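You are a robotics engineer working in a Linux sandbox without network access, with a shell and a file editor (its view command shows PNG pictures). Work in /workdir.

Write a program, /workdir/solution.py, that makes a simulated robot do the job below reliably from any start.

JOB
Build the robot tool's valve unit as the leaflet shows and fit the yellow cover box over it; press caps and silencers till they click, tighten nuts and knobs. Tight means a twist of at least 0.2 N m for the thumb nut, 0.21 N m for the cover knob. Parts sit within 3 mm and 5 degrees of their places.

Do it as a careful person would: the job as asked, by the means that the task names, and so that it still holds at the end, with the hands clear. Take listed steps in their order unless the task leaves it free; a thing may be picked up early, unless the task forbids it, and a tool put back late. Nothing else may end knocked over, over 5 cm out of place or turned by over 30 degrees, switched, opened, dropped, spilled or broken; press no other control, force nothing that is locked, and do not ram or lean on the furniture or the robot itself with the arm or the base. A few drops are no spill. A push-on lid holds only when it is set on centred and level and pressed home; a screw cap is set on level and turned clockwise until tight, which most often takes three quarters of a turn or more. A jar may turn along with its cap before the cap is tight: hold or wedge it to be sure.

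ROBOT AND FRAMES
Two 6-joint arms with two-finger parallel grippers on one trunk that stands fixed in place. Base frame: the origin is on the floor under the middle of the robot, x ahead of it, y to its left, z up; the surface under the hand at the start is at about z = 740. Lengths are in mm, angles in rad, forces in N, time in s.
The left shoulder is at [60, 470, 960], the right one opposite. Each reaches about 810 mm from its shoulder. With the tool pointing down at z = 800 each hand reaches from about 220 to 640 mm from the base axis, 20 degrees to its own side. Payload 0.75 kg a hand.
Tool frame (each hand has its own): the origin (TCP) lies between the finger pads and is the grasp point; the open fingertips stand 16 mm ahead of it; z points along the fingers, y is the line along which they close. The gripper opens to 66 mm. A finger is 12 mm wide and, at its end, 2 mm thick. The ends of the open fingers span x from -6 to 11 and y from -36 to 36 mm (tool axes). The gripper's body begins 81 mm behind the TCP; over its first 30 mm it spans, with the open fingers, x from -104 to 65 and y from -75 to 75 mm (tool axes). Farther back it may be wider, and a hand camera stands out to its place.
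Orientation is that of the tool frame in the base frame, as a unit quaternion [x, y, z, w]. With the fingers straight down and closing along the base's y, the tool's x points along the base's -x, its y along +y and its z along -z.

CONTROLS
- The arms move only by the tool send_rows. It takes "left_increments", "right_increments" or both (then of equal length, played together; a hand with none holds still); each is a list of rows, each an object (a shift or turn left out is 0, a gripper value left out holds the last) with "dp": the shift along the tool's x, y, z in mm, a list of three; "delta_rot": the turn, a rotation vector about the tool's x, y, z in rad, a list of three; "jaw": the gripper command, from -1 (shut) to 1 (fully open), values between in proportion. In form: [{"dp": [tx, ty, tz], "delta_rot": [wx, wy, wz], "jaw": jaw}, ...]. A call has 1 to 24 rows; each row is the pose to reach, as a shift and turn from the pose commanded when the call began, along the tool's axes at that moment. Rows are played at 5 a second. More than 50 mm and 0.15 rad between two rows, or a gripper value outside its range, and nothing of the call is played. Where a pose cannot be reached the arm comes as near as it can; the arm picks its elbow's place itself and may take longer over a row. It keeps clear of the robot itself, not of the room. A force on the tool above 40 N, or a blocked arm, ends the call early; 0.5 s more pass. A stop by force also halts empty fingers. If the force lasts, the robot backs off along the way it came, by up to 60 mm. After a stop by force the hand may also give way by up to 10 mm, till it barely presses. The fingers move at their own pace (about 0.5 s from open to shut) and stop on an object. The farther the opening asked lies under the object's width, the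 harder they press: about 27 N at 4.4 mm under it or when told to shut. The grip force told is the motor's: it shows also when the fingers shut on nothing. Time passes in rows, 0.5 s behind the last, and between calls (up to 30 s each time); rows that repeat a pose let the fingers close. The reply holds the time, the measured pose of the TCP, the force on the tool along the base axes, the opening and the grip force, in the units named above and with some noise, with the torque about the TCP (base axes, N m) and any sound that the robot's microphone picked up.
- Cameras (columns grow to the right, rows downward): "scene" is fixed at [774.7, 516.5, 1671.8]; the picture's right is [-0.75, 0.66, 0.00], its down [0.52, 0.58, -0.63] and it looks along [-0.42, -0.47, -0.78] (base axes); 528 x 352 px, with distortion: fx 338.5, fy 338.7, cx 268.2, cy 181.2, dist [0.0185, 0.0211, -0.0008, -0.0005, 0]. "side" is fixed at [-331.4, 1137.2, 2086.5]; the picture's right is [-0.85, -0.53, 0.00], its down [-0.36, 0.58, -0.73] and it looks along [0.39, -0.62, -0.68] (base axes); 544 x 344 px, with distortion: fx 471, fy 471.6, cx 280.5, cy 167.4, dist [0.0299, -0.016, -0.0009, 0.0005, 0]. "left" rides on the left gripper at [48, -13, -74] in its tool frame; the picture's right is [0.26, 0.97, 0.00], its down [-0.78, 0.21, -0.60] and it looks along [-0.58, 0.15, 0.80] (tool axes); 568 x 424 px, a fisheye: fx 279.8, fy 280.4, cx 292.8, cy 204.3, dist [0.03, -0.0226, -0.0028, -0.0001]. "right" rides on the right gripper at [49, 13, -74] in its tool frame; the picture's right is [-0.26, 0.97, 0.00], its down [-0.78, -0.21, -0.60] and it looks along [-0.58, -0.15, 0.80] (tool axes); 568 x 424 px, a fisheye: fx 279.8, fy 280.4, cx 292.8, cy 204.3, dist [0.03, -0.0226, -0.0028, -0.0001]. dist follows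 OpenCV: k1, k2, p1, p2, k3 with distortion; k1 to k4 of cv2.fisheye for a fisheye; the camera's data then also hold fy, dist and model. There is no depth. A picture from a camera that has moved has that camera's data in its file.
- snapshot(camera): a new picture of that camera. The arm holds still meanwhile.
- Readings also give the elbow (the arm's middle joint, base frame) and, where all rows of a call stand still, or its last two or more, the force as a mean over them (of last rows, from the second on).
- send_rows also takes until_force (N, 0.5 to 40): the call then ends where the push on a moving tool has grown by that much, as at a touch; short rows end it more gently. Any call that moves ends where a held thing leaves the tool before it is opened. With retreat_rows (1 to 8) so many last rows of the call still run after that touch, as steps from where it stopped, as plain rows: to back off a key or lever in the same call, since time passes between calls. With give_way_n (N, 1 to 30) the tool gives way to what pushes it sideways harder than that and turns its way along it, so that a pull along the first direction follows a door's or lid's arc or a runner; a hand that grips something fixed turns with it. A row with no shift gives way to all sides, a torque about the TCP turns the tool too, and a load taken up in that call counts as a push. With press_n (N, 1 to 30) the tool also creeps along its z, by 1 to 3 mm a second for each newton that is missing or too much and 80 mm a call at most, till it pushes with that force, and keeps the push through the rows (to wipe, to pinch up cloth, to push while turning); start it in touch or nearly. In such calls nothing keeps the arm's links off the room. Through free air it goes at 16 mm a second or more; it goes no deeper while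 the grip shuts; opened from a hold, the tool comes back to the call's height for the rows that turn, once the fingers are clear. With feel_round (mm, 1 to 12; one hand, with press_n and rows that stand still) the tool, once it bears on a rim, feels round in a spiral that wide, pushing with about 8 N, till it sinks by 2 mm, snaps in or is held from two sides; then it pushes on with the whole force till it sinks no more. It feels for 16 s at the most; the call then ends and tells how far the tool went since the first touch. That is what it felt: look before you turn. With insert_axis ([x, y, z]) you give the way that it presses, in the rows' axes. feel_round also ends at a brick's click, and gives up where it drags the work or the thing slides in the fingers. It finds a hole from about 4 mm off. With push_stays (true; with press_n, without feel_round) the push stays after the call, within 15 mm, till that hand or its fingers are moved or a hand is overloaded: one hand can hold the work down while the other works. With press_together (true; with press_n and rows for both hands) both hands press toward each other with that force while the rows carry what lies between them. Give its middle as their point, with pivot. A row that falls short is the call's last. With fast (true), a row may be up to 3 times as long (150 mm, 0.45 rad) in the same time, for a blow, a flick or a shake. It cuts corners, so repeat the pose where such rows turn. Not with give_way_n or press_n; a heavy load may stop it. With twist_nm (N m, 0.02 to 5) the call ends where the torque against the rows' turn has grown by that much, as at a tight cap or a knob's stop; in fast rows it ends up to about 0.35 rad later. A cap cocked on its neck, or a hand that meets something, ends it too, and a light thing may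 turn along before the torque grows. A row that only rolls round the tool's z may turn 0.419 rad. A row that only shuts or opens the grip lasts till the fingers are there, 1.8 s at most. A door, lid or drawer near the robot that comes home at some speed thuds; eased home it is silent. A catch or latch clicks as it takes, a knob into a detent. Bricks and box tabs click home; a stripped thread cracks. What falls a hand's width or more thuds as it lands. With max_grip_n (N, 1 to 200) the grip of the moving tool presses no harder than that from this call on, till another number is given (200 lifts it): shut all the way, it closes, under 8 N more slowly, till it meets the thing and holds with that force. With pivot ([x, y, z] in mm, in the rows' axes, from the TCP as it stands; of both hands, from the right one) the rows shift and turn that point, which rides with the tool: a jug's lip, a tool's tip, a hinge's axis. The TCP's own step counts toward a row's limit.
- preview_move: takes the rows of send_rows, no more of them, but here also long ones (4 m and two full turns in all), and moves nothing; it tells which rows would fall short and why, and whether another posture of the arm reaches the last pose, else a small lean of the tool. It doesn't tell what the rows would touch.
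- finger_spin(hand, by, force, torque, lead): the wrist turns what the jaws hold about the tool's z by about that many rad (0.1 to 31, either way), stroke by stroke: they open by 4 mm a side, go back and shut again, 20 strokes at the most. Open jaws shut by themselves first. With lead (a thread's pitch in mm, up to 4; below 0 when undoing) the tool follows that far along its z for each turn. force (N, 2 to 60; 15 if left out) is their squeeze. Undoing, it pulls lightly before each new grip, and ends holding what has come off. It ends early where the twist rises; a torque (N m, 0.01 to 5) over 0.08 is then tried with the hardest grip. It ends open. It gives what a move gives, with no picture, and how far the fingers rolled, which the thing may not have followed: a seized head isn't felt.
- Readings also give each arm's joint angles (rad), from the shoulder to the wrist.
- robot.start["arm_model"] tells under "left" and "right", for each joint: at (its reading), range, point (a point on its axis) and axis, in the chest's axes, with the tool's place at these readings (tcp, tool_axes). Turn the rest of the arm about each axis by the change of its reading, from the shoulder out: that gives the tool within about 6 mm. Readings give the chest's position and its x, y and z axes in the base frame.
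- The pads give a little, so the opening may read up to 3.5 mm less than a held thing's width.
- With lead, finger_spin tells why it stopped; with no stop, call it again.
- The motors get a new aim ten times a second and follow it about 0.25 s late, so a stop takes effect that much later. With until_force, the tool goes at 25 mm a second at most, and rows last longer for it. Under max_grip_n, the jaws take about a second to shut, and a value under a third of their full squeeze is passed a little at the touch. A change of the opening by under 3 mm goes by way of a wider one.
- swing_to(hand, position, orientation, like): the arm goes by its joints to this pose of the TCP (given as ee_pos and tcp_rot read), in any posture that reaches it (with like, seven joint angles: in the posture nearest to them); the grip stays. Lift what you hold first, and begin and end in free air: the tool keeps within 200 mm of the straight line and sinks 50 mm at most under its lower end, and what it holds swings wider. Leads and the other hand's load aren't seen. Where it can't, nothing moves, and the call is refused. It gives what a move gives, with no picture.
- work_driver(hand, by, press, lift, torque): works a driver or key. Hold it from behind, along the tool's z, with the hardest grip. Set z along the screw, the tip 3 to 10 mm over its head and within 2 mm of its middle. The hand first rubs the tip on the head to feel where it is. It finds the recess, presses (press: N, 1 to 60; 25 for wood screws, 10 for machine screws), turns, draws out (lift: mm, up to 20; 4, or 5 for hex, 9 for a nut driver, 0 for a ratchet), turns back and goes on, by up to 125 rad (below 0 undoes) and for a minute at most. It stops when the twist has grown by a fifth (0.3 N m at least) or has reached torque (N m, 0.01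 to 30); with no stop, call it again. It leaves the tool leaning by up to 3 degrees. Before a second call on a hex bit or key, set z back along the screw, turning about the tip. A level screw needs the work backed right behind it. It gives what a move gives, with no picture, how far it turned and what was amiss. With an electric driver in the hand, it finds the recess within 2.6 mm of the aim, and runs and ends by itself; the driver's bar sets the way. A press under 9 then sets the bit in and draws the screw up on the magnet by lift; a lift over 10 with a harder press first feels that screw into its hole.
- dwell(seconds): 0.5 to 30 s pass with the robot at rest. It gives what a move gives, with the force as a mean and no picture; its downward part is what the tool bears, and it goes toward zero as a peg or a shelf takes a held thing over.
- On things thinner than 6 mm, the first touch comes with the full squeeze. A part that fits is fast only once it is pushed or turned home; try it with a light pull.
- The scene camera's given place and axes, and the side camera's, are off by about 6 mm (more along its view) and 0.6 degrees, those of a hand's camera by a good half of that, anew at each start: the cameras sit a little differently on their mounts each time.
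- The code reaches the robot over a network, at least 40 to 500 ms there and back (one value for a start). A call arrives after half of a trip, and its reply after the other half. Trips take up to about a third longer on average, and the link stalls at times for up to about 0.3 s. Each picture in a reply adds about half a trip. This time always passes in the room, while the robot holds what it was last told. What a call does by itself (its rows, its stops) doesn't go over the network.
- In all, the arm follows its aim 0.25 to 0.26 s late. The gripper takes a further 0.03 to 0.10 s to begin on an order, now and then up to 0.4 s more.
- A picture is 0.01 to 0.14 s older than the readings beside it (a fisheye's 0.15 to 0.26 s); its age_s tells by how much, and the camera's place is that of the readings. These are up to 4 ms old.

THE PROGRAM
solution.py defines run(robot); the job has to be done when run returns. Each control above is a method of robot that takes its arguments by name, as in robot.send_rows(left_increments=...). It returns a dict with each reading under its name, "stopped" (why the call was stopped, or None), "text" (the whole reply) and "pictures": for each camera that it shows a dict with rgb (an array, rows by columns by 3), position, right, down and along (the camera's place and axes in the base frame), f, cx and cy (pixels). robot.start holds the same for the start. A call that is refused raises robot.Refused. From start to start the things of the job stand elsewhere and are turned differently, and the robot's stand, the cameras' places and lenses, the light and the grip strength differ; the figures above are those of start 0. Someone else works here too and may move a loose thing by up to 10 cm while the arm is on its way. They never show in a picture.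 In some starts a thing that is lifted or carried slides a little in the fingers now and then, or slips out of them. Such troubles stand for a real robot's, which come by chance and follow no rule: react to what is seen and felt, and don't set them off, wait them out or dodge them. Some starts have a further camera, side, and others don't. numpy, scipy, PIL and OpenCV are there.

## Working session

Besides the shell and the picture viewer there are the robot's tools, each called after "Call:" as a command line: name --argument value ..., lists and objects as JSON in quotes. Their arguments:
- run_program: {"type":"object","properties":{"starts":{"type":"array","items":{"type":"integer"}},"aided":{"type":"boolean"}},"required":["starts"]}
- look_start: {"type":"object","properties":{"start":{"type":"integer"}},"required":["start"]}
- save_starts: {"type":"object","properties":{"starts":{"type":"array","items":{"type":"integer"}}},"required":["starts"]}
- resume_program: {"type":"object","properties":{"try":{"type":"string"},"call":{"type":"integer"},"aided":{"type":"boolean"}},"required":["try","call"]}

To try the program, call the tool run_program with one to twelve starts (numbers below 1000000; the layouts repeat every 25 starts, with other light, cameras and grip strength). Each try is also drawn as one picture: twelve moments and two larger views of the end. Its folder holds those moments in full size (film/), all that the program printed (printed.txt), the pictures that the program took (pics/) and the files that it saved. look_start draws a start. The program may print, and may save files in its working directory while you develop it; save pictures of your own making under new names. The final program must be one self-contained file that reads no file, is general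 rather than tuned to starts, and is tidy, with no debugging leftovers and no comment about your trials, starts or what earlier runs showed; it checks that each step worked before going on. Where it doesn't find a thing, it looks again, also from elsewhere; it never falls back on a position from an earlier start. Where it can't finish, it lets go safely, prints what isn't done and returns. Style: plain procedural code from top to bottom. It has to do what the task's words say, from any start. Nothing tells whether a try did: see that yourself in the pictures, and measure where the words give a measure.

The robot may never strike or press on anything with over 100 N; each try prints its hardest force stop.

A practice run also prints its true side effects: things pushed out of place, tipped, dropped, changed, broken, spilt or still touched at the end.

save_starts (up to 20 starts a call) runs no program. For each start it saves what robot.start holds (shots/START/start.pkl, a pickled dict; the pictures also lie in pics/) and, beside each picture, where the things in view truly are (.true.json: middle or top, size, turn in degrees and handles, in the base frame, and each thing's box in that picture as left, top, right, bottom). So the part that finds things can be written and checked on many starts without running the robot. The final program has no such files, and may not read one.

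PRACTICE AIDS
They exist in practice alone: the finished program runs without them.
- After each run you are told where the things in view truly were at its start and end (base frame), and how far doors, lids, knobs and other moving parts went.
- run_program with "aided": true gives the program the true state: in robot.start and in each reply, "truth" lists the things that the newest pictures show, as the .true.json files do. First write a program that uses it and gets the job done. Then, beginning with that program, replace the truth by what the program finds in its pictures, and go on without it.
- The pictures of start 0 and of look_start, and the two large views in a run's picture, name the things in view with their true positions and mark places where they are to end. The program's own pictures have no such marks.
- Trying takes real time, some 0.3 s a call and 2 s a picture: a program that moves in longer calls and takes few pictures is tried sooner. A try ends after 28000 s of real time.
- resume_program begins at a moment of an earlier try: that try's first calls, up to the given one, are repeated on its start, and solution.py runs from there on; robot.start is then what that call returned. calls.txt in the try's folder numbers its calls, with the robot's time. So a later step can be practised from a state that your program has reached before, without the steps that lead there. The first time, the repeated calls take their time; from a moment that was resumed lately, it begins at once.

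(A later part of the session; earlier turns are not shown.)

Call:
run_program --starts '[100,101,102,106,107,103]'

```text
start 100: the program ran to its end; ended at 868 s after 418 calls; force stops 0; side effects: none; picture: runs/016_start100/film.png
truly, at the start (base frame, mm): air valve middle [545.0, -11.0, 774.0], turned -130.0 degrees; solenoid coil middle [209.0, 3.0, 752.0], turned 105.0 degrees; air valve middle [367.0, 374.0, 774.0], turned -144.0 degrees; solenoid coil middle [223.0, 234.0, 752.0], turned -164.0 degrees; air valve middle [613.0, 276.0, 774.0], turned 99.0 degrees; solenoid coil middle [342.0, 482.0, 752.0], turned -179.0 degrees; blanking block middle [569.0, 144.0, 758.0], turned 178.0 degrees; clamp bar middle [283.0, 192.0, 756.0], turned -97.0 degrees; yellow cover middle [327.0, -505.0, 815.0], turned -174.0 degrees; coil cap middle [366.0, 122.0, 746.0], turned 164.0 degrees; coil cap middle [220.0, -119.0, 746.0], turned -138.0 degrees; coil cap middle [217.0, -56.0, 746.0], turned -119.0 degrees; thumb nut middle [264.0, 43.0, 747.0], turned 176.0 degrees; exhaust silencer middle [312.0, 346.0, 759.0], turned 125.0 degrees; cover knob middle [510.0, -334.0, 749.0], turned 81.0 degrees; thumb nut middle [426.0, -303.0, 747.0], turned -157.0 degrees
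truly, at the end (base frame, mm): air valve middle [382.0, -34.0, 814.0], turned -90.0 degrees; solenoid coil middle [209.0, 3.0, 752.0], turned 105.0 degrees; air valve middle [382.0, -2.0, 814.0], turned -90.0 degrees; solenoid coil middle [223.0, 234.0, 752.0], turned -164.0 degrees; air valve middle [382.0, -98.0, 814.0], turned -90.0 degrees; solenoid coil middle [342.0, 482.0, 752.0], turned -179.0 degrees; blanking block middle [382.0, -66.0, 798.0], turned 90.0 degrees; clamp bar middle [363.0, -48.0, 835.0], turned 88.0 degrees; yellow cover middle [327.0, -505.0, 815.0], turned -174.0 degrees; coil cap middle [366.0, 122.0, 746.0], turned 164.0 degrees; coil cap middle [220.0, -119.0, 746.0], turned -138.0 degrees; coil cap middle [217.0, -56.0, 746.0], turned -119.0 degrees; thumb nut middle [366.0, 26.0, 829.0], turned 134.0 degrees; exhaust silencer middle [433.0, -18.0, 797.0], turned 95.0 degrees; cover knob middle [510.0, -334.0, 749.0], turned 81.0 degrees; thumb nut middle [300.0, -392.0, 752.0], turned 61.0 degrees
Not done: the thumb nut and all that follows it.

start 101: the program crashed; ended at 721 s after 306 calls; force stops 0; side effects: bar nut is still touched; picture: runs/016_start101/film.png
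truly, at the start (base frame, mm): air valve middle [416.0, 479.0, 774.0], turned -70.0 degrees; solenoid coil middle [627.0, 370.0, 752.0], turned -122.0 degrees; air valve middle [408.0, 415.0, 774.0], turned -93.0 degrees; solenoid coil middle [453.0, 351.0, 752.0], turned 12.0 degrees; air valve middle [633.0, 502.0, 774.0], turned 5.0 degrees; solenoid coil middle [610.0, 235.0, 752.0], turned -13.0 degrees; blanking block middle [624.0, 141.0, 758.0], turned -58.0 degrees; clamp bar middle [305.0, 309.0, 756.0], turned -118.0 degrees; yellow cover middle [531.0, -329.0, 815.0], turned -58.0 degrees; coil cap middle [286.0, 157.0, 746.0], turned 48.0 degrees; coil cap middle [416.0, 587.0, 746.0], turned -135.0 degrees; coil cap middle [350.0, 427.0, 746.0], turned 148.0 degrees; thumb nut middle [287.0, -44.0, 747.0], turned -35.0 degrees; exhaust silencer middle [566.0, 6.0, 759.0], turned 102.0 degrees; cover knob middle [439.0, -78.0, 749.0], turned -157.0 degrees; thumb nut middle [273.0, 56.0, 747.0], turned -72.0 degrees
truly, at the end (base frame, mm): air valve middle [432.0, 148.0, 814.0], turned -90.0 degrees; solenoid coil middle [627.0, 370.0, 752.0], turned -122.0 degrees; air valve middle [432.0, 116.0, 814.0], turned -91.0 degrees; solenoid coil middle [453.0, 351.0, 752.0], turned 12.0 degrees; air valve middle [432.0, 52.0, 814.0], turned -89.0 degrees; solenoid coil middle [610.0, 235.0, 752.0], turned -13.0 degrees; blanking block middle [432.0, 84.0, 798.0], turned -90.0 degrees; clamp bar middle [422.0, 100.0, 825.0], turned 94.0 degrees; yellow cover middle [531.0, -329.0, 815.0], turned -58.0 degrees; coil cap middle [286.0, 157.0, 746.0], turned 48.0 degrees; coil cap middle [416.0, 587.0, 746.0], turned -135.0 degrees; coil cap middle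 [350.0, 427.0, 746.0], turned 148.0 degrees; thumb nut middle [417.0, 26.0, 854.0], turned 155.0 degrees; exhaust silencer middle [483.0, 68.0, 797.0], turned 146.0 degrees; cover knob middle [439.0, -78.0, 749.0], turned -157.0 degrees; thumb nut middle [416.0, 176.0, 830.0], turned 83.0 degrees
Traceback (most recent call last):
  File "/workdir/src/j_run.py", line 35, in run
    assemble(job)
    ~~~~~~~~^^^^^
  File "/workdir/src/j_run.py", line 28, in assemble
    if not install(job, kind, seat):
           ~~~~~~~^^^^^^^^^^^^^^^^^
  File "/workdir/src/i_handle.py", line 322, in install
    make_move(job, move, seat)
    ~~~~~~~~~^^^^^^^^^^^^^^^^^
  File "/workdir/src/i_handle.py", line 304, in make_move
    if pick(job, move) and not put(job, move):
                               ~~~^^^^^^^^^^^
  File "/workdir/src/i_handle.py", line 282, in put
    part["placed"] = seat_cover(job, move) if kind is COVER else seat_part(job, move)
                                                                 ~~~~~~~~~^^^^^^^^^^^
  File "/workdir/src/i_handle.py", line 172, in seat_part
    come_down(job, arm, goal, kind["entry"] + 2.5, 0.6)
    ~~~~~~~~~^^^^^^^^^^^^^^^^^^^^^^^^^^^^^^^^^^^^^^^^^^
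  File "/workdir/src/i_handle.py", line 86, in come_down
    play(job, arm, straight(tool_of(arm), top, 10) + [top] * 2 + straight(top, end, 10), opening)
    ~~~~^^^^^^^^^^^^^^^^^^^^^^^^^^^^^^^^^^^^^^^^^^^^^^^^^^^^^^^^^^^^^^^^^^^^^^^^^^^^^^^^^^^^^^^^^
  File "/workdir/src/e_arm.py", line 186, in play
    reply = send(job, arm, inverse(tool_at(hand, some[0])) @ tool_at(hand, some[1:]), **options)
  File "/workdir/src/e_arm.py", line 149, in send
    reply = job["robot"].send_rows(**{arm["hand"] + "_increments": rows}, **options)
Refused: row 1 steps farther than a row can; nothing moved

start 102: the program ran to its end; ended at 1478 s after 691 calls; force stops 5, the hardest at 40 N; side effects: none; picture: runs/016_start102/film.png
truly, at the start (base frame, mm): air valve middle [504.0, 524.0, 774.0], turned 139.0 degrees; solenoid coil middle [674.0, 412.0, 752.0], turned -154.0 degrees; air valve middle [585.0, 309.0, 774.0], turned -48.0 degrees; solenoid coil middle [353.0, 312.0, 752.0], turned -48.0 degrees; air valve middle [581.0, 118.0, 774.0], turned -173.0 degrees; solenoid coil middle [680.0, 324.0, 752.0], turned 166.0 degrees; blanking block middle [414.0, 248.0, 758.0], turned -13.0 degrees; clamp bar middle [240.0, 310.0, 756.0], turned -90.0 degrees; yellow cover middle [376.0, -347.0, 815.0], turned 148.0 degrees; coil cap middle [572.0, 202.0, 746.0], turned -73.0 degrees; coil cap middle [291.0, 389.0, 746.0], turned 144.0 degrees; coil cap middle [224.0, 181.0, 746.0], turned -161.0 degrees; thumb nut middle [525.0, 74.0, 747.0], turned -132.0 degrees; exhaust silencer middle [524.0, -4.0, 759.0], turned -179.0 degrees; cover knob middle [228.0, -56.0, 749.0], turned 20.0 degrees; thumb nut middle [205.0, -161.0, 747.0], turned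 -166.0 degrees
truly, at the end (base frame, mm): air valve middle [382.0, 66.0, 814.0], turned -91.0 degrees; solenoid coil middle [395.0, 65.0, 828.0], turned 129.0 degrees; air valve middle [382.0, 98.0, 814.0], turned -90.0 degrees; solenoid coil middle [396.0, 98.0, 828.0], turned -69.0 degrees; air valve middle [382.0, 2.0, 814.0], turned -89.0 degrees; solenoid coil middle [396.0, 2.0, 828.0], turned -164.0 degrees; blanking block middle [382.0, 34.0, 798.0], turned -90.0 degrees; clamp bar middle [365.0, 50.0, 822.0], turned 90.0 degrees; yellow cover middle [396.0, 49.0, 827.0], turned -90.0 degrees; coil cap middle [395.0, 66.0, 846.0], turned -103.0 degrees; coil cap middle [395.0, 98.0, 846.0], turned 114.0 degrees; thumb nut middle [366.0, 126.0, 831.0], turned 160.0 degrees; exhaust silencer middle [433.0, 18.0, 797.0], turned -179.0 degrees; cover knob middle [425.0, 145.0, 869.0], turned -66.0 degrees; exhaust silencer middle [433.0, 82.0, 797.0], turned 108.0 degrees; cover knob middle [425.0, -45.0, 869.0], turned 70.0 degrees
Not sure: the thumb nut may not be tight.
Not sure: the thumb nut may not be tight.

start 106: the program ran to its end; ended at 1961 s after 1127 calls; force stops 2, the hardest at 40 N; side effects: none; picture: runs/016_start106/film.png
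truly, at the start (base frame, mm): air valve middle [628.0, 277.0, 774.0], turned -44.0 degrees; solenoid coil middle [431.0, 493.0, 752.0], turned -3.0 degrees; air valve middle [339.0, 526.0, 774.0], turned 122.0 degrees; solenoid coil middle [397.0, 293.0, 752.0], turned -112.0 degrees; air valve middle [379.0, 380.0, 774.0], turned 40.0 degrees; solenoid coil middle [271.0, 37.0, 752.0], turned -117.0 degrees; blanking block middle [685.0, 487.0, 758.0], turned 21.0 degrees; clamp bar middle [257.0, 338.0, 756.0], turned -78.0 degrees; yellow cover middle [467.0, -334.0, 815.0], turned -35.0 degrees; coil cap middle [317.0, 363.0, 746.0], turned -83.0 degrees; coil cap middle [443.0, -67.0, 746.0], turned -34.0 degrees; coil cap middle [228.0, 138.0, 746.0], turned 29.0 degrees; thumb nut middle [343.0, -86.0, 747.0], turned 75.0 degrees; exhaust silencer middle [609.0, 357.0, 759.0], turned -46.0 degrees; cover knob middle [264.0, -31.0, 749.0], turned 16.0 degrees; thumb nut middle [584.0, 164.0, 747.0], turned -175.0 degrees
truly, at the end (base frame, mm): air valve middle [445.0, 50.0, 822.0], turned -58.0 degrees; solenoid coil middle [280.0, 109.0, 752.0], turned -83.0 degrees; air valve middle [432.0, 116.0, 814.0], turned -89.0 degrees; solenoid coil middle [445.0, 149.0, 828.0], turned -113.0 degrees; air valve middle [432.0, 148.0, 814.0], turned -89.0 degrees; solenoid coil middle [271.0, 37.0, 752.0], turned -117.0 degrees; blanking block middle [432.0, 84.0, 798.0], turned -90.0 degrees; clamp bar middle [434.0, 102.0, 826.0], turned 104.0 degrees; yellow cover middle [467.0, -334.0, 815.0], turned -35.0 degrees; coil cap middle [317.0, 363.0, 746.0], turned -83.0 degrees; coil cap middle [443.0, -67.0, 746.0], turned -34.0 degrees; coil cap middle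 [228.0, 138.0, 746.0], turned 29.0 degrees; thumb nut middle [416.0, 24.0, 831.0], turned 148.0 degrees; exhaust silencer middle [483.0, 132.0, 797.0], turned -76.0 degrees; cover knob middle [264.0, -31.0, 749.0], turned 16.0 degrees; thumb nut middle [416.0, 176.0, 830.0], turned -62.0 degrees
Not done: the coil and all that follows it.

start 107: the program crashed; ended at 1364 s after 696 calls; force stops 0; side effects: coil is still touched; picture: runs/016_start107/film.png
truly, at the start (base frame, mm): air valve middle [407.0, 348.0, 774.0], turned 102.0 degrees; solenoid coil middle [581.0, 140.0, 752.0], turned -65.0 degrees; air valve middle [350.0, 231.0, 774.0], turned -118.0 degrees; solenoid coil middle [582.0, 69.0, 752.0], turned -68.0 degrees; air valve middle [532.0, -111.0, 774.0], turned -158.0 degrees; solenoid coil middle [617.0, 197.0, 752.0], turned -161.0 degrees; blanking block middle [526.0, -230.0, 758.0], turned -105.0 degrees; clamp bar middle [249.0, 142.0, 756.0], turned -57.0 degrees; yellow cover middle [498.0, -533.0, 815.0], turned -95.0 degrees; coil cap middle [588.0, 255.0, 746.0], turned -80.0 degrees; coil cap middle [345.0, 394.0, 746.0], turned -108.0 degrees; coil cap middle [240.0, -235.0, 746.0], turned 167.0 degrees; thumb nut middle [367.0, -383.0, 747.0], turned 162.0 degrees; exhaust silencer middle [528.0, -15.0, 759.0], turned -16.0 degrees; cover knob middle [360.0, -330.0, 749.0], turned 11.0 degrees; thumb nut middle [429.0, -342.0, 747.0], turned -56.0 degrees
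truly, at the end (base frame, mm): air valve middle [382.0, -134.0, 814.0], turned -91.0 degrees; solenoid coil middle [395.0, -135.0, 828.0], turned -109.0 degrees; air valve middle [388.0, -196.0, 819.0], turned -99.0 degrees; solenoid coil middle [287.0, -255.0, 884.0], turned 124.0 degrees; air valve middle [382.0, -102.0, 814.0], turned -88.0 degrees; solenoid coil middle [395.0, -102.0, 828.0], turned 170.0 degrees; blanking block middle [382.0, -166.0, 798.0], turned -90.0 degrees; clamp bar middle [345.0, -145.0, 833.0], turned -107.0 degrees; yellow cover middle [498.0, -535.0, 815.0], turned -95.0 degrees; coil cap middle [588.0, 255.0, 746.0], turned -80.0 degrees; coil cap middle [345.0, 394.0, 746.0], turned -108.0 degrees; coil cap middle [240.0, -235.0, 746.0], turned 167.0 degrees; thumb nut middle [366.0, -74.0, 829.0], turned -156.0 degrees; exhaust silencer middle [433.0, -182.0, 797.0], turned -46.0 degrees; cover knob middle [360.0, -330.0, 749.0], turned 11.0 degrees; thumb nut middle [366.0, -226.0, 831.0], turned -56.0 degrees
Not sure: the thumb nut may not be tight.
Traceback (most recent call last):
  File "/workdir/src/j_run.py", line 35, in run
    assemble(job)
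    ~~~~~~~~^^^^^
  File "/workdir/src/j_run.py", line 28, in assemble
    if not install(job, kind, seat):
           ~~~~~~~^^^^^^^^^^^^^^^^^
  File "/workdir/src/i_handle.py", line 322, in install
    make_move(job, move, seat)
    ~~~~~~~~~^^^^^^^^^^^^^^^^^
  File "/workdir/src/i_handle.py", line 304, in make_move
    if pick(job, move) and not put(job, move):
                               ~~~^^^^^^^^^^^
  File "/workdir/src/i_handle.py", line 284, in put
    rise(job, arm, kind["approach"] - height_over(arm, move["seat"]))
    ~~~~^^^^^^^^^^^^^^^^^^^^^^^^^^^^^^^^^^^^^^^^^^^^^^^^^^^^^^^^^^^^^
  File "/workdir/src/i_handle.py", line 99, in rise
    play(job, arm, straight(tool_of(arm), goal, 12))
    ~~~~^^^^^^^^^^^^^^^^^^^^^^^^^^^^^^^^^^^^^^^^^^^^
  File "/workdir/src/e_arm.py", line 186, in play
    reply = send(job, arm, inverse(tool_at(hand, some[0])) @ tool_at(hand, some[1:]), **options)
  File "/workdir/src/e_arm.py", line 149, in send
    reply = job["robot"].send_rows(**{arm["hand"] + "_increments": rows}, **options)
Refused: row 3 steps farther than a row can; nothing moved

start 103: the program ran to its end; ended at 984 s after 406 calls; force stops 1, the hardest at 40 N; side effects: none; picture: runs/016_start103/film.png
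truly, at the start (base frame, mm): air valve middle [433.0, 296.0, 760.0], turned -169.0 degrees; solenoid coil middle [758.0, 259.0, 752.0], turned 19.0 degrees; air valve middle [619.0, 220.0, 751.0], turned -69.0 degrees; solenoid coil middle [406.0, 268.0, 752.0], turned 13.0 degrees; air valve middle [301.0, 433.0, 774.0], turned 130.0 degrees; solenoid coil middle [584.0, 40.0, 752.0], turned 64.0 degrees; blanking block middle [425.0, 191.0, 758.0], turned -30.0 degrees; clamp bar middle [335.0, 287.0, 756.0], turned -81.0 degrees; yellow cover middle [407.0, -297.0, 815.0], turned 176.0 degrees; coil cap middle [427.0, 395.0, 746.0], turned 16.0 degrees; coil cap middle [243.0, 313.0, 746.0], turned -106.0 degrees; coil cap middle [259.0, 13.0, 746.0], turned -99.0 degrees; thumb nut middle [252.0, -116.0, 747.0], turned 107.0 degrees; exhaust silencer middle [614.0, -48.0, 759.0], turned -122.0 degrees; cover knob middle [512.0, -176.0, 749.0], turned -58.0 degrees; thumb nut middle [618.0, -97.0, 747.0], turned 88.0 degrees
truly, at the end (base frame, mm): air valve middle [432.0, 16.0, 814.0], turned -90.0 degrees; solenoid coil middle [758.0, 259.0, 752.0], turned 19.0 degrees; air valve middle [432.0, -48.0, 814.0], turned -91.0 degrees; solenoid coil middle [406.0, 268.0, 752.0], turned 13.0 degrees; air valve middle [432.0, 47.0, 814.0], turned -90.0 degrees; solenoid coil middle [584.0, 40.0, 752.0], turned 64.0 degrees; blanking block middle [432.0, -16.0, 798.0], turned -91.0 degrees; clamp bar middle [414.0, 2.0, 835.0], turned 89.0 degrees; yellow cover middle [407.0, -297.0, 815.0], turned 176.0 degrees; coil cap middle [427.0, 395.0, 746.0], turned 16.0 degrees; coil cap middle [243.0, 313.0, 746.0], turned -106.0 degrees; coil cap middle [259.0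, 13.0, 746.0], turned -99.0 degrees; thumb nut middle [416.0, 76.0, 829.0], turned -51.0 degrees; exhaust silencer middle [483.0, -32.0, 797.0], turned -151.0 degrees; cover knob middle [512.0, -176.0, 749.0], turned -58.0 degrees; thumb nut middle [273.0, 435.0, 747.0], turned 94.0 degrees
Not done: the thumb nut and all that follows it.
```

```bash
cd /workdir; grep -n "== plan\|LOST\|SLIP\|no route\|CHECK" runs/016_start100/trace.txt | cut -c1-170; awk '/== plan clamp bar/{f=1} f{print; n++} n>62{exit}' runs/016_start100/trace.txt | cut -c1-210
```

```text
93:CHECKPOINT 46 cpu 30 real 166
94:== plan silencer left cost 1.3 final w 15 tilt 8>8 [312. 346. 740.] [434. -19. 778.] 31.0 25.0 stroke 0
117:CHECKPOINT 63 cpu 32 real 209
118:== plan silencer left cost 2.1 final w 15 tilt 24>24 [540. 323. 740.] [434. -83. 778.] 31.0 25.0 stroke 0
154:CHECKPOINT 90 cpu 34 real 253
155:== plan valve left cost 1.4 final w 54 tilt 0>0 [368. 373. 740.] [383.  -3. 780.] 66.0 64.0 stroke 0
197:CHECKPOINT 121 cpu 37 real 308
198:== plan valve right cost 2.9 final w 54 tilt 24>24 [546. -11. 740.] [383. -35. 780.] 66.0 64.0 stroke 0
238:CHECKPOINT 150 cpu 40 real 382
239:== plan valve left cost 7.7 REGRIP w 54 tilt 8>8 [616. 276. 740.] [230.  90. 740.] 66.0 66.0 stroke 0
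260:== plan valve right cost 1.8 final w 54 tilt 0>0 [230.  90. 740.] [383. -99. 780.] 66.0 64.0 stroke 0
288:CHECKPOINT 187 cpu 46 real 485
289:== plan blanking block left cost 2.1 final w 54 tilt 16>16 [570. 143. 740.] [383. -67. 780.] 66.0 64.0 stroke 0
318:CHECKPOINT 208 cpu 48 real 540
319:== plan clamp bar left cost 3.1 final w 18 tilt 16>16 [285. 198. 752.] [367. -51. 816.] 34.0 28.0 stroke 0
363:CHECKPOINT 240 cpu 50 real 619
364:== plan thumb nut left cost 1.8 final w 26 tilt 0>0 [265.  42. 740.] [367.  25. 824.] 42.0 36.0 stroke 315
469:CHECKPOINT 328 cpu 55 real 952
470:== plan thumb nut right cost 2.1 final w 26 tilt 0>0 [ 427. -304.  740.] [ 367. -127.  824.] 42.0 36.0 stroke 300
496:   SLIPPED
497:   LOST thumb nut
504:== plan thumb nut right cost 2.8 final w 26 tilt 8>8 [ 306. -396.  740.] [ 367. -127.  824.] 42.0 36.0 stroke 300
510:   LOST thumb nut
517:== plan thumb nut right cost 2.7 final w 26 tilt 8>8 [ 307. -395.  740.] [ 367. -127.  824.] 42.0 36.0 stroke 300
523:   LOST thumb nut
530:== plan thumb nut right cost 2.7 final w 26 tilt 8>8 [ 306. -395.  740.] [ 367. -127.  824.] 42.0 36.0 stroke 300
536:   LOST thumb nut
543:== plan thumb nut right cost 2.7 final w 26 tilt 8>8 [ 307. -395.  740.] [ 367. -127.  824.] 42.0 36.0 stroke 300
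549:   LOST thumb nut
556:== plan thumb nut right cost 2.7 final w 26 tilt 8>8 [ 307. -396.  740.] [ 367. -127.  824.] 42.0 36.0 stroke 300
562:   LOST thumb nut
569:== plan thumb nut right cost 2.7 final w 26 tilt 8>8 [ 307. -395.  740.] [ 367. -127.  824.] 42.0 36.0 stroke 300
575:   LOST thumb nut
582:== plan thumb nut right cost 2.7 final w 26 tilt 8>8 [ 308. -395.  740.] [ 367. -127.  824.] 42.0 36.0 stroke 300
588:   LOST thumb nut
== plan clamp bar left cost 3.1 final w 18 tilt 16>16 [285. 198. 752.] [367. -51. 816.] 34.0 28.0 stroke 0
  #209 t=392 l 23 pick/travel [291.7 231.6 832.5] off [ 2.9 -1.8  3.6] 0.8 deg F [ 1. -2.  5.] Tz 0.13 w 64.0 g 0.2   
  #210 picture 43 left
   fit clamp bar 0.91 102 [-0.59 -6.79  0.4  -0.02  0.   -0.27] [0.12 0.25 0.59 0.37 0.4  0.12]
   support 2.81 6921.0
  #211 t=395 l 11 pick/come_down [283.3 202.6 789.2] off [-2.   0.9 -0.9] 0.4 deg F [ 2. -3.  4.] Tz 0.13 w 33.7 g 0.1   
  #212 t=397 l  4 pick/come_down [287.8 200.3 790.1] off [ 2.4 -1.3 -0. ] 0.4 deg F [-0.  1.  4.] Tz -0.01 w 33.7 g 0.1   
  #213 t=398 l  4 pick/come_down [284.4 202.4 789.4] off [-0.9  0.8 -0.7] 0.4 deg F [ 2. -2.  4.] Tz 0.09 w 33.7 g 0.0   
  #214 t=399 l  3 make_move/pick [287.  199.9 770. ] off [ 1.6 -1.8  0.9] 0.5 deg F [ 1. -3.  4.] Tz 0.09 w 33.7 g 0.1   
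  #215 t=400 l  1 make_move/pick [285.  201.5 768.1] off [-0.4 -0.2 -1. ] 0.2 deg F [ 2. -2.  3.] Tz -0.1 w 33.7 g 0.1   
  #216 t=401 l  1 ke_move/pick/set_fingers [284.7 201.7 768. ] off [-0.7  0.  -1.1] 0.3 deg F [ 1. -0.  4.] Tz -0.05 w 17.4 g 33.4   
  #217 t=402 l  3 pick/rise [284.1 200.7 795.5] off [-0.5 -0.9 -2.6] 0.7 deg F [ -1.   2. -11.] Tz -0.12 w 17.4 g 33.0   
  #218 t=408 l 24 put/travel [340.5  36.2 908.1] off [-26.4  96.9  36.3] 78.8 deg F [-10.  13.  -3.] Tz -0.07 w 17.4 g 33.2   
  #219 t=412 l 17 put/travel [363.1 -59.3 864.6] off [-3.8  1.4 -7.2] 1.2 deg F [-1.  3.  2.] Tz -0.06 w 17.4 g 33.0   
  #220 t=413 l  1 put/seat_part [367.6 -61.1 859.7] off [ 0.7 -0.3  0.5] 0.1 deg F [ 4. -4.  3.] Tz 0.0 w 17.4 g 33.1   
  #221 picture 44 left
   fit clamp bar 0.92 105 [-0.25 -0.34 -0.24 -0.1  -0.11 -0.02] [0.45 0.12 0.64 1.1  0.56 0.33]
   fixture 0.73 282 [ 2.08  0.02 -0.58 -0.01 -0.08  0.17] [0.55 0.44 0.19 0.13 0.14 0.08]
  #222 t=415 l  4 seat_part/come_down [371.3 -60.8 849.5] off [ 2.6  0.3 -0.4] 0.3 deg F [-6.  9.  0.] Tz 0.03 w 17.4 g 33.0   
  #223 t=416 l  4 seat_part/come_down [367.4 -61.3 848.4] off [-1.3 -0.3 -1.5] 0.4 deg F [ 4. -5.  2.] Tz -0.01 w 17.4 g 33.0   
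  #224 t=418 l  4 seat_part/come_down [369.4 -61.  850.3] off [0.7 0.  0.4] 0.4 deg F [ 2. -4.  3.] Tz -0.03 w 17.4 g 33.0   
  #225 t=419 l  4 seat_part/come_down [369.4 -59.7 850. ] off [0.7 1.3 0.1] 0.3 deg F [ 4. -6.  2.] Tz -0.02 w 17.4 g 33.3   
  #226 t=420 l  4 seat_part/come_down [369.8 -59.8 849.1] off [ 1.1  1.2 -0.8] 0.2 deg F [  8. -12.   6.] Tz -0.1 w 17.4 g 32.9   
  #227 t=422 l  5 seat_part/lower [370.5 -61.7 849. ] off [ 1.7 -0.7  7.6] 0.5 deg F [  8. -10.  14.] Tz -0.07 w 17.4 g 33.2   
   left [ 1.75 -0.66 17.99]
  #228 t=423 l  2 put/seat_part [365.5 -61.1 854.5] off [-1.1 -0.1 -4.5] 0.4 deg F [  2.  -2. -10.] Tz 0.05 w 17.4 g 33.0   
  #229 picture 45 left
   fit clamp bar 0.93 111 [-0.24 -0.33 -0.21 -0.06 -0.26 -0.08] [0.44 0.12 0.65 1.06 0.56 0.32]
   fixture 0.72 264 [-0.42 -0.76  0.91  0.07 -0.02  0.01] [0.52 0.42 0.18 0.12 0.14 0.09]
  #230 t=425 l  4 seat_part/come_down [367.4 -62.5 853.1] off [ 1.2 -0.9  1.6] 0.3 deg F [ 2. -3.  3.] Tz -0.06 w 17.4 g 33.0   
  #231 t=426 l  4 seat_part/come_down [365.9 -62.1 853.5] off [-0.3 -0.5  2. ] 0.3 deg F [ 2. -4.  4.] Tz -0.07 w 17.4 g 32.9   
  #232 t=428 l  4 seat_part/come_down [367.3 -62.9 852.8] off [ 1.1 -1.3  1.3] 0.4 deg F [-0. -1.  2.] Tz -0.02 w 17.4 g 33.9   
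  #233 t=429 l  4 seat_part/come_down [365.6 -60.3 845.4] off [-0.6  1.3 -6.1] 0.4 deg F [  6. -11.  -0.] Tz -0.07 w 17.4 g 33.2   
  #234 t=431 l  5 seat_part/come_down [366.5 -60.8 852.2] off [0.3 0.8 0.8] 0.2 deg F [ 5. -7.  1.] Tz -0.05 w 17.4 g 32.6   
  #235 t=433 l  6 seat_part/lower [366.9 -59.7 840.1] off [ 0.7  1.9 -2.9] 0.5 deg F [-5.  8.  4.] Tz 0.13 w 17.4 g 33.2   
   left [0.68 1.87 7.55]
  #236 t=434 l  4 seat_part/lower [366.5 -60.3 831.8] off [ 0.3  1.3 -0.7] 0.6 deg F [ 1. -0.  7.] Tz -0.05 w 17.4 g 33.1   
   left [ 0.27  1.26 -0.66]
  #237 t=435 l  1 put/let_go [366.6 -60.5 832. ] off [ 0.1 -0.2  0.1] 0.2 deg F [ 5. -9. -2.] Tz -0.03 w 17.4 g 32.6   
  #238 t=436 l  1 put/let_go/set_fingers [367.3 -61.4 832.3] off [ 0.8 -1.1  0.5] 0.5 deg F [ 12. -18.  -2.] Tz -0.07 w 28.2 g 0.1   
  #239 t=437 l  3 let_go/rise [368.  -61.2 869.9] off [0.7 0.2 2.5] 0.6 deg F [ 1. -1. -8.] Tz 0.06 w 28.2 g 0.0   
  #240 picture 46 left
   fixture 0.77 419 [-0.36 -0.35  0.9   0.12 -0.04 -0.01] [0.36 0.39 0.17 0.1  0.1  0.06]
   fit clamp bar 0.84 104 [ 0.56  0.63  0.57 -0.57 -0.02 -0.2 ] [0.22 0.7  0.78 1.04 3.45 0.15]
CHECKPOINT 240 cpu 50 real 619
== plan thumb nut left cost 1.8 final w 26 tilt 0>0 [265.  42. 740.] [367.  25. 824.] 42.0 36.0 stroke 315
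  #241 t=445 l 23 pick/travel [266.8  41.3 801. ] off [ 2.2 -0.9  6. ] 0.8 deg F [ 1. -3.  4.] Tz -0.03 w 66.0 g 0.0   
  #242 picture 47 left
   fit thumb nut 0.72 26 [-0.12  0.11 -0.12 -0.   -0.    0.  ] [0.6  0.35 1.07 0.4  0.4  0.06]
   support 2.83 2331.0
  #243 t=447 l  5 pick/come_down [263.1  43.3 779.8] off [-1.4  1.  -1.1] 1.0 deg F [-1.  2.  4.] Tz 0.02 w 42.0 g 0.0   
  #244 t=449 l  4 pick/come_down [265.4  42.5 780. ] off [ 0.9  0.2 -0.9] 0.2 deg F [-4.  6.  3.] Tz 0.03 w 42.0 g 0.1   
  #245 t=450 l  3 make_move/pick [264.6  41.5 760.5] off [ 0.1 -0.8  0.6] 0.4 deg F [ 2. -3.  4.] Tz -0.09 w 42.0 g 0.1   
  #246 t=451 l  1 ke_move/pick/set_fingers [264.4  41.6 760.1] off [-0.1 -0.7  0.2] 0.5 deg F [-2.  4.  5.] Tz -0.08 w 24.7 g 33.4   
  #247 t=453 l  3 pick/rise [265.2  40.2 788.8] off [ 0.8 -1.5 -1.3] 0.2 deg F [ 0. -3. -8.] Tz -0.01 w 24.7 g 33.3   
  #248 t=458 l 23 put/travel [367.9  26.5 874.6] off [ 1.   1.3 -1.3] 0.2 deg F [-11.  16.  -2.] Tz -0.02 w 24.7 g 32.6   
  #249 t=459 l  2 put/seat_part [364.8  24.3 863.6] off [-2.1 -1.  -0.4] 0.4 deg F [ 3. -3.  4.] Tz -0.07 w 24.7 g 33.1   
  #250 picture 48 left
   fit thumb nut 0.66 26 [-0.09 -0.07 -0.04 -0.03  0.5   0.01] [0.44 0.27 0.76 1.17 2.54 1.2 ]
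   fixture 0.74 312 [-0.11 -0.44 -0.81  0.01  0.01  0.06] [0.38 0.45 0.19 0.14 0.1  0.07]
  #251 t=461 l  4 seat_part/come_down [367.1  24.9 855.6] off [0.4 0.3 0.9] 0.1 deg F [ 1. -3.  4.] Tz -0.01 w 24.7 g 33.3   
  #252 t=462 l  5 seat_part/lower [366.8  25.7 849.9] off [0.1 1.1 0.7] 0.8 deg F [ 1. -2. 12.] Tz -0.04 w 24.7 g 33.0   
   left [0.12 1.1  6.12]
```

```bash
cd /workdir && sed -n 382,412p runs/016_start100/trace.txt | cut -c1-230; echo ...; sed -n 440,503p runs/016_start100/trace.txt | cut -c1-230
```

```text
  #253 t=468 l 24 screw_down/stroke [366.9  25.2 849.4] off [ 0.1  0.7 -0.5] 151.2 deg F [ 12. -16.   1.] Tz -0.04 w 24.6 g 33.2 {'twist_nm': 0.32}  
  #254 t=473 l 22 screw_down/stroke [366.4  25.5 848.8] off [-0.4  0.9 -1.1] 0.7 deg F [-10.  15.   4.] Tz 0.07 w 24.6 g 32.8 {'twist_nm': 0.32}  
  #255 t=474 l  3 screw_down/is_fast [366.1  25.7 850.2] off [-0.3  0.2 -1.6] 0.2 deg F [ -6.   9. -20.] Tz -0.02 w 24.3 g 33.1   
   pulled up by 1.4
  #256 t=475 l  1 seat_part/screw_down [366.2  25.7 850.3] off [0.1 0.  0.1] 0.2 deg F [-9. 13. -8.] Tz -0.02 w 24.3 g 33.1   
  #257 t=477 l  1 t/screw_down/set_fingers [366.   25.5 850.2] off [-0.1 -0.2 -0. ] 0.2 deg F [ 4. -5.  1.] Tz 0.0 w 36.0 g 0.1   
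  #258 t=481 l 17 screw_down/turn_back [366.   24.2 852.1] off [-0.7 -0.5 -0.3] 0.3 deg F [  6. -10.  -2.] Tz -0.04 w 36.0 g 0.1 {'fast': True}  
  #259 t=482 l  4 screw_down/come_down [366.4  24.5 849. ] off [-0.3 -0.2  0.6] 0.4 deg F [ 1. -2.  4.] Tz -0.05 w 36.0 g 0.0   
  #260 t=483 l  1 t/screw_down/set_fingers [367.4  23.9 848.8] off [ 0.7 -0.8  0.4] 0.5 deg F [0. 0. 6.] Tz -0.01 w 23.8 g 32.5   
  #261 t=489 l 24 screw_down/stroke [365.3  26.6 848.2] off [-1.4  1.9 -0.2] 158.0 deg F [-2.  5.  7.] Tz 0.07 w 23.7 g 33.4 {'twist_nm': 0.32}  
  #262 t=494 l 23 screw_down/stroke [368.   25.  847.5] off [ 1.3  0.2 -0.9] 0.8 deg F [-6. 11.  4.] Tz 0.04 w 23.6 g 32.7 {'twist_nm': 0.32}  
   stroke 5.50 False sunk 1.7 height 4.3
  #263 t=497 l  1 t/screw_down/set_fingers [367.7  24.8 847.4] off [ 1.  0. -1.] 0.6 deg F [ 4. -6.  2.] Tz -0.02 w 36.4 g 0.1   
  #264 t=501 l 17 screw_down/turn_back [364.6  24.9 850.2] off [-2.1  0.1 -1.3] 0.6 deg F [-0. -0. -4.] Tz -0.02 w 36.4 g 0.0 {'fast': True}  
  #265 t=502 l  4 screw_down/come_down [366.4  23.  847.4] off [-0.3 -1.8 -0.2] 0.7 deg F [ 2. -3.  4.] Tz -0.03 w 36.4 g 0.1   
  #266 t=504 l  4 screw_down/come_down [366.3  24.7 848.7] off [-0.4 -0.1  1.2] 0.3 deg F [-0.  1.  4.] Tz 0.03 w 36.4 g 0.1   
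  #267 t=505 l  1 t/screw_down/set_fingers [367.   24.8 847.3] off [ 0.3  0.  -0.2] 0.3 deg F [-6.  8.  3.] Tz -0.01 w 23.5 g 33.5   
  #268 t=510 l 24 screw_down/stroke [366.   26.  846.7] off [-0.7  1.3 -0.8] 150.9 deg F [-9. 12.  6.] Tz 0.03 w 23.2 g 32.8 {'twist_nm': 0.32}  
  #269 t=515 l 22 screw_down/stroke [367.3  25.2 846.3] off [ 0.6  0.5 -1.2] 0.3 deg F [0. 3. 6.] Tz 0.09 w 23.2 g 32.9 {'twist_nm': 0.32}  
   stroke 5.50 False sunk 2.6 height 3.1
  #270 t=516 l  1 t/screw_down/set_fingers [367.   25.1 846.2] off [ 0.3  0.4 -1.3] 0.3 deg F [ 5. -7.  2.] Tz 0.0 w 36.2 g 0.0   
  #271 t=520 l 17 screw_down/turn_back [366.7  22.9 853.5] off [-0.  -1.8  2.8] 0.5 deg F [ 3. -5. -2.] Tz -0.01 w 36.2 g 0.1 {'fast': True}  
  #272 t=522 l  4 screw_down/come_down [366.2  26.1 844.4] off [-0.5  1.4 -2.3] 0.5 deg F [ 2. -4.  5.] Tz 0.02 w 36.2 g 0.1   
  #273 t=523 l  4 screw_down/come_down [365.7  24.7 846.7] off [-1.  0.  0.] 0.3 deg F [ 2. -2.  5.] Tz -0.02 w 36.2 g 0.1   
  #274 t=524 l  1 t/screw_down/set_fingers [366.6  25.3 845.6] off [-0.1  0.6 -1.1] 0.4 deg F [ 6. -7.  6.] Tz -0.05 w 23.3 g 33.4   
  #275 t=530 l 24 screw_down/stroke [366.5  25.5 844.7] off [-0.2  0.8 -2. ] 151.2 deg F [-0. -2.  6.] Tz 0.07 w 23.2 g 33.0 {'twist_nm': 0.32}  
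  #276 t=535 l 22 screw_down/stroke [366.9  25.3 844.2] off [ 0.2  0.6 -2.5] 0.5 deg F [-9. 12.  5.] Tz 0.06 w 23.2 g 32.7 {'twist_nm': 0.32}  
   stroke 5.50 False sunk 3.5 height 1.0
  #277 t=537 l  1 t/screw_down/set_fingers [366.6  25.2 844.1] off [-0.1  0.5 -2.6] 0.5 deg F [ 5. -7.  1.] Tz -0.04 w 36.0 g 0.0   
  #278 t=541 l 17 screw_down/turn_back [365.2  24.2 848.9] off [-1.5 -0.6 -0.9] 0.5 deg F [ 7. -9. -2.] Tz -0.02 w 36.0 g 0.1 {'fast': True}  
  #279 t=542 l  4 screw_down/come_down [365.9  24.9 842.7] off [-0.8  0.2 -3.1] 0.7 deg F [-5.  8.  2.] Tz -0.01 w 36.0 g 0.1   
...
  #304 t=612 l 24 screw_down/stroke [366.4  26.  841.4] off [-0.3  1.3 -2.4] 151.0 deg F [-1.  2.  4.] Tz 0.04 w 23.1 g 33.1 {'twist_nm': 0.32}  
  #305 t=616 l 22 screw_down/stroke [367.1  25.5 841.1] off [ 0.4  0.8 -2.7] 0.5 deg F [ 0. -2.  5.] Tz 0.03 w 23.1 g 33.2 {'twist_nm': 0.32}  
   stroke 5.50 False sunk 7.0 height -2.1
  #306 t=618 l  1 t/screw_down/set_fingers [366.8  25.4 841.1] off [ 0.1  0.7 -2.7] 0.4 deg F [ 6. -7.  0.] Tz -0.04 w 36.1 g 0.0   
  #307 t=622 l 17 screw_down/turn_back [367.7  23.4 847.2] off [ 1.  -1.3 -0.6] 0.4 deg F [ 5. -7. -4.] Tz 0.02 w 36.1 g 0.0 {'fast': True}  
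  #308 t=623 l  4 screw_down/come_down [365.2  26.  841.4] off [-1.5  1.3 -2.4] 0.7 deg F [-1.  2.  4.] Tz -0.04 w 36.1 g 0.1   
  #309 t=625 l  4 screw_down/come_down [367.2  25.4 843.4] off [ 0.5  0.7 -0.4] 0.1 deg F [0. 0. 3.] Tz -0.01 w 36.1 g 0.1   
  #310 t=626 l  1 t/screw_down/set_fingers [366.6  25.5 842.6] off [-0.1  0.8 -1.2] 0.3 deg F [ 1. -2.  4.] Tz 0.0 w 22.9 g 33.5   
  #311 t=631 l 24 screw_down/stroke [366.5  25.3 841.8] off [-0.2  0.6 -2. ] 150.9 deg F [ 10. -14.   7.] Tz 0.06 w 22.9 g 32.8 {'twist_nm': 0.32}  
  #312 t=636 l 22 screw_down/stroke [366.5  25.6 841.4] off [-0.2  0.9 -2.4] 0.7 deg F [ 6. -8.  8.] Tz 0.1 w 22.9 g 33.7 {'twist_nm': 0.32}  
   stroke 5.50 False sunk 7.9 height -1.8
  #313 t=638 l  1 t/screw_down/set_fingers [366.2  25.4 841.4] off [-0.5  0.7 -2.4] 0.6 deg F [ 0.  0. -0.] Tz -0.03 w 36.2 g 0.0   
  #314 t=642 l 17 screw_down/turn_back [367.1  23.4 850.1] off [ 0.4 -1.4  2.3] 0.4 deg F [-5.  7. -4.] Tz 0.0 w 36.2 g 0.0 {'fast': True}  
  #315 t=644 l  4 screw_down/come_down [366.4  26.5 843.1] off [-0.3  1.8 -0.7] 0.3 deg F [ 2. -1.  4.] Tz -0.03 w 36.2 g 0.1   
  #316 t=645 l  4 screw_down/come_down [365.9  24.  842.9] off [-0.8 -0.7 -0.9] 0.3 deg F [ 1. -4.  5.] Tz -0.02 w 36.2 g 0.0   
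  #317 t=646 l  1 t/screw_down/set_fingers [366.9  24.5 842.1] off [ 0.2 -0.2 -1.7] 0.3 deg F [ 6. -8.  7.] Tz -0.03 w 23.0 g 33.2   
  #318 t=655 l 24 screw_down/stroke [365.8  26.2 841.4] off [-0.9  1.5 -2.4] 152.4 deg F [ 0. -1.  6.] Tz 0.28 w 23.0 g 32.9 {'twist_nm': 0.32}  
  #319 t=657 l 22 screw_down/stroke [367.8  30.5 841.3] off [ 1.1  5.8 -2.5] 110.8 deg F [ 2. -2.  3.] Tz -0.27 w 23.1 g 33.2 {'twist_nm': 0.32} stopped in row 7 (left hand): the torque grew by the amount asked; the commanded pose
   stroke 3.59 True sunk 8.4 height -1.9
  #320 t=658 l  1 t/screw_down/set_fingers [366.8  29.8 841.4] off [ 0.1  5.1 -2.4] 112.4 deg F [-4.  6. -0.] Tz -0.03 w 35.9 g 0.0   
  #321 t=661 l 11 screw_down/turn_back [365.3  21.5 847.4] off [-1.4 -3.2 -0.4] 0.9 deg F [ 6. -9. -2.] Tz 0.0 w 35.9 g 0.1 {'fast': True}  
  #322 t=662 l  4 screw_down/come_down [364.3  25.5 840.3] off [-2.4  0.8 -3.5] 0.4 deg F [ 1. -3.  4.] Tz 0.06 w 35.9 g 0.1   
  #323 t=664 l  4 screw_down/come_down [366.8  24.7 842.3] off [ 0.1  0.  -1.5] 0.2 deg F [ 2. -4.  5.] Tz 0.0 w 35.9 g 0.0   
  #324 t=665 l  1 t/screw_down/set_fingers [366.9  24.9 841.7] off [ 0.2  0.2 -2.1] 0.2 deg F [ 1. -2.  6.] Tz -0.01 w 23.1 g 32.6   
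  #325 t=666 l 24 screw_down/stroke [366.9  24.  841.7] off [ 0.2 -0.7 -2.1] 53.1 deg F [-1.  3. -2.] Tz 0.01 w 23.4 g 32.6 {'twist_nm': 0.32} stopped in row 3 (left hand): the torque grew by the amount asked; the commanded pose i
   stroke 0.12 True sunk 8.5 height -1.5
  #326 t=667 l  1 put/let_go [366.9  24.  841.7] off [0. 0. 0.] 0.0 deg F [-2.  3. -2.] Tz 0.01 w 23.3 g 33.1   
  #327 t=669 l  1 put/let_go/set_fingers [367.   24.4 841.7] off [0.1 0.4 0. ] 0.1 deg F [-3.  4. -1.] Tz 0.01 w 36.0 g 0.1   
  #328 t=670 l  3 let_go/rise [366.3  25.1 872.8] off [-0.7  0.7 -4. ] 0.4 deg F [ 1. -1. -7.] Tz 0.04 w 36.0 g 0.0   
CHECKPOINT 328 cpu 55 real 952
== plan thumb nut right cost 2.1 final w 26 tilt 0>0 [ 427. -304.  740.] [ 367. -127.  824.] 42.0 36.0 stroke 300
  #329 t=676 l 24 travel/travel [ 304.5  490.1 1014.4] off [14.5 -9.9  4.4] 4.9 deg F [8. 0. 4.] Tz -0.01 w 36.0 g 0.0   
  #330 t=678 l  2 travel/travel [ 286.9  499.5 1010.5] off [-3.1 -0.5  0.5] 1.3 deg F [8. 1. 4.] Tz 0.01 w 36.0 g 0.0   
  #331 t=682 r 16 pick/travel [ 428.1 -307.8  792.9] off [ 0.8 -3.5 -2.1] 0.7 deg F [-1. -1.  4.] Tz 0.03 w 64.2 g 0.1   
  #332 picture 49 right
   fit thumb nut 0.53 18 [0.98 0.44 0.04 0.   0.   0.  ] [0.41 0.29 1.03 0.4  0.4  0.06]
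   support 2.96 2916.0
  #333 t=684 r  5 pick/come_down [ 428.7 -305.1  781. ] off [ 0.4 -1.3 -0. ] 0.4 deg F [-4. -2.  3.] Tz 0.03 w 42.2 g 0.0   
  #334 t=685 r  3 make_move/pick [ 429.1 -303.8  760.3] off [0.9 0.  0.2] 0.4 deg F [ 0. -0.  3.] Tz 0.04 w 42.2 g 0.1   
  #335 t=686 r  1 ke_move/pick/set_fingers [ 429.5 -303.5  759.9] off [ 1.3  0.3 -0.2] 0.4 deg F [ 1. -1.  5.] Tz 0.0 w 24.7 g 32.5   
  #336 t=687 r  3 pick/rise [ 430.  -303.9  789.5] off [ 0.5 -0.4 -0.4] 0.2 deg F [-1. -1. -9.] Tz -0.03 w 24.7 g 33.0   
  #337 t=693 r 24 put/travel [ 398.7 -184.8  909.9] off [ 32.5 -57.8  34.5] 55.4 deg F [-10.  -9.  -2.] Tz -0.02 w 24.7 g 32.9   
  #338 t=696 r 13 put/travel [ 367.9 -127.6  879.2] off [ 1.7 -0.6  3.8] 0.8 deg F [ 3.  3. 13.] Tz -0.02 w 24.6 g 33.0   
  #339 t=697 r  2 put/seat_part [ 371.2 -125.3  873.3] off [5.  1.7 9.6] 1.5 deg F [ 2.  3. 21.] Tz 0.09 w 22.9 g 33.0   
  #340 picture 50 right
   fit thumb nut 0.13 4 [ 0.04  0.05  0.08  0.   -0.03 -0.01] [0.79 0.49 0.99 1.19 2.96 1.2 ]
   fit thumb nut 0.64 23 [-2.46 -0.35 -4.18 -0.04 -1.26  0.05] [0.55 0.26 0.96 1.83 4.69 1.99]
   fixture 0.71 202 [ 0.89 -0.09 -1.2   0.13  0.05 -0.06] [0.4  0.45 0.42 0.11 0.16 0.11]
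  #341 t=699 r  6 seat_part/come_down [ 369.9 -127.3  850.2] off [ 0.6 -0.7  0.4] 0.4 deg F [ 1.  1. 20.] Tz 0.11 w 22.4 g 33.2   
  #342 t=701 r  4 seat_part/come_down [ 370.  -127.4  849.8] off [ 0.7 -0.8  0. ] 0.1 deg F [ 1. -1. 22.] Tz 0.1 w 22.4 g 32.6   
  #343 t=702 r  4 seat_part/come_down [ 370.1 -127.1  849.9] off [ 0.8 -0.5  0.2] 0.3 deg F [ 0. -1. 18.] Tz 0.06 w 22.4 g 33.1   
  #344 t=703 r  4 seat_part/come_down [ 369.9 -126.9  850. ] off [ 0.6 -0.3  0.2] 0.2 deg F [-2. -4. 19.] Tz 0.08 w 22.4 g 33.1   
  #345 t=705 r  4 seat_part/come_down [ 370.1 -126.9  849.7] off [ 0.8 -0.3 -0. ] 0.3 deg F [ 3. -0. 20.] Tz 0.02 w 22.4 g 32.6   
  #346 t=706 r  4 seat_part/lower [ 370.3 -127.1  848.3] off [ 1.  -0.5  4. ] 0.3 deg F [-2. -5. 28.] Tz 0.14 w 22.4 g 33.0   
   left [ 0.98 -0.48  9.44]
  #347 t=714 r 24 screw_down/stroke [ 365.2 -146.5  841.2] off [ -3.3 -21.3  -7.2] 138.2 deg F [-16. -25.  22.] Tz 0.5 w 12.3 g 32.7 {'twist_nm': 0.32}  
   SLIPPED
   LOST thumb nut
  #348 t=716 r  8 search/travel [ 322.8 -173.4  970.6] off [ -3.7  -1.  -10.1] 1.0 deg F [10. 10. -1.] Tz 0.0 w 66.2 g 0.1   
  #349 picture 51 right
  #350 t=718 r  7 search/travel [ 320.2 -144.5  979.9] off [ 1.2  1.1 -0.8] 0.6 deg F [ -9. -11.  -4.] Tz -0.03 w 66.2 g 0.1   
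  #351 picture 52 right
  #352 t=722 r 12 search/travel [ 347.7 -188.7  979.8] off [-0.1  1.5 -0.9] 0.7 deg F [6. 6. 0.] Tz 0.01 w 66.2 g 0.0   
  #353 picture 53 right
```

```bash
cd /workdir && cat dev/sheet.py; N=3 python dev/sheet.py 016_start100 46-54
```

```text
import sys,cv2,pickle,os,numpy as np
sys.path.insert(0,'/workdir/dev'); from cam import tile
run=sys.argv[1]; ims=[]; crop=os.environ.get('CROP')
for a in sys.argv[2:]:
    r=run
    if ':' in a: r,a=a.split(':')
    for n in (range(int(a.split('-')[0]),int(a.split('-')[1])+1) if '-' in a else [int(a)]):
        f=f'/workdir/runs/{r}/v/{n:03d}'
        if not os.path.exists(f+'.pkl'): continue
        im=cv2.imread(f+'.png')[:,:,::-1] if os.path.exists(f+'.png') and not os.environ.get('RAW') else pickle.load(open(f+'.pkl','rb'))['picture']['rgb']
        im=(255*(im/255.)**.75).astype(np.uint8)
        if crop: x0,y0,x1,y1=map(int,crop.split(',')); im=im[y0:y1,x0:x1]
        im=np.ascontiguousarray(im); cv2.putText(im,str(n),(4,16),0,.55,(255,255,0),2); ims.append(im)
n=int(os.environ.get('N',3)); tile(ims,n,'/workdir/tmp/a.png',float(os.environ.get('K',1)))
```

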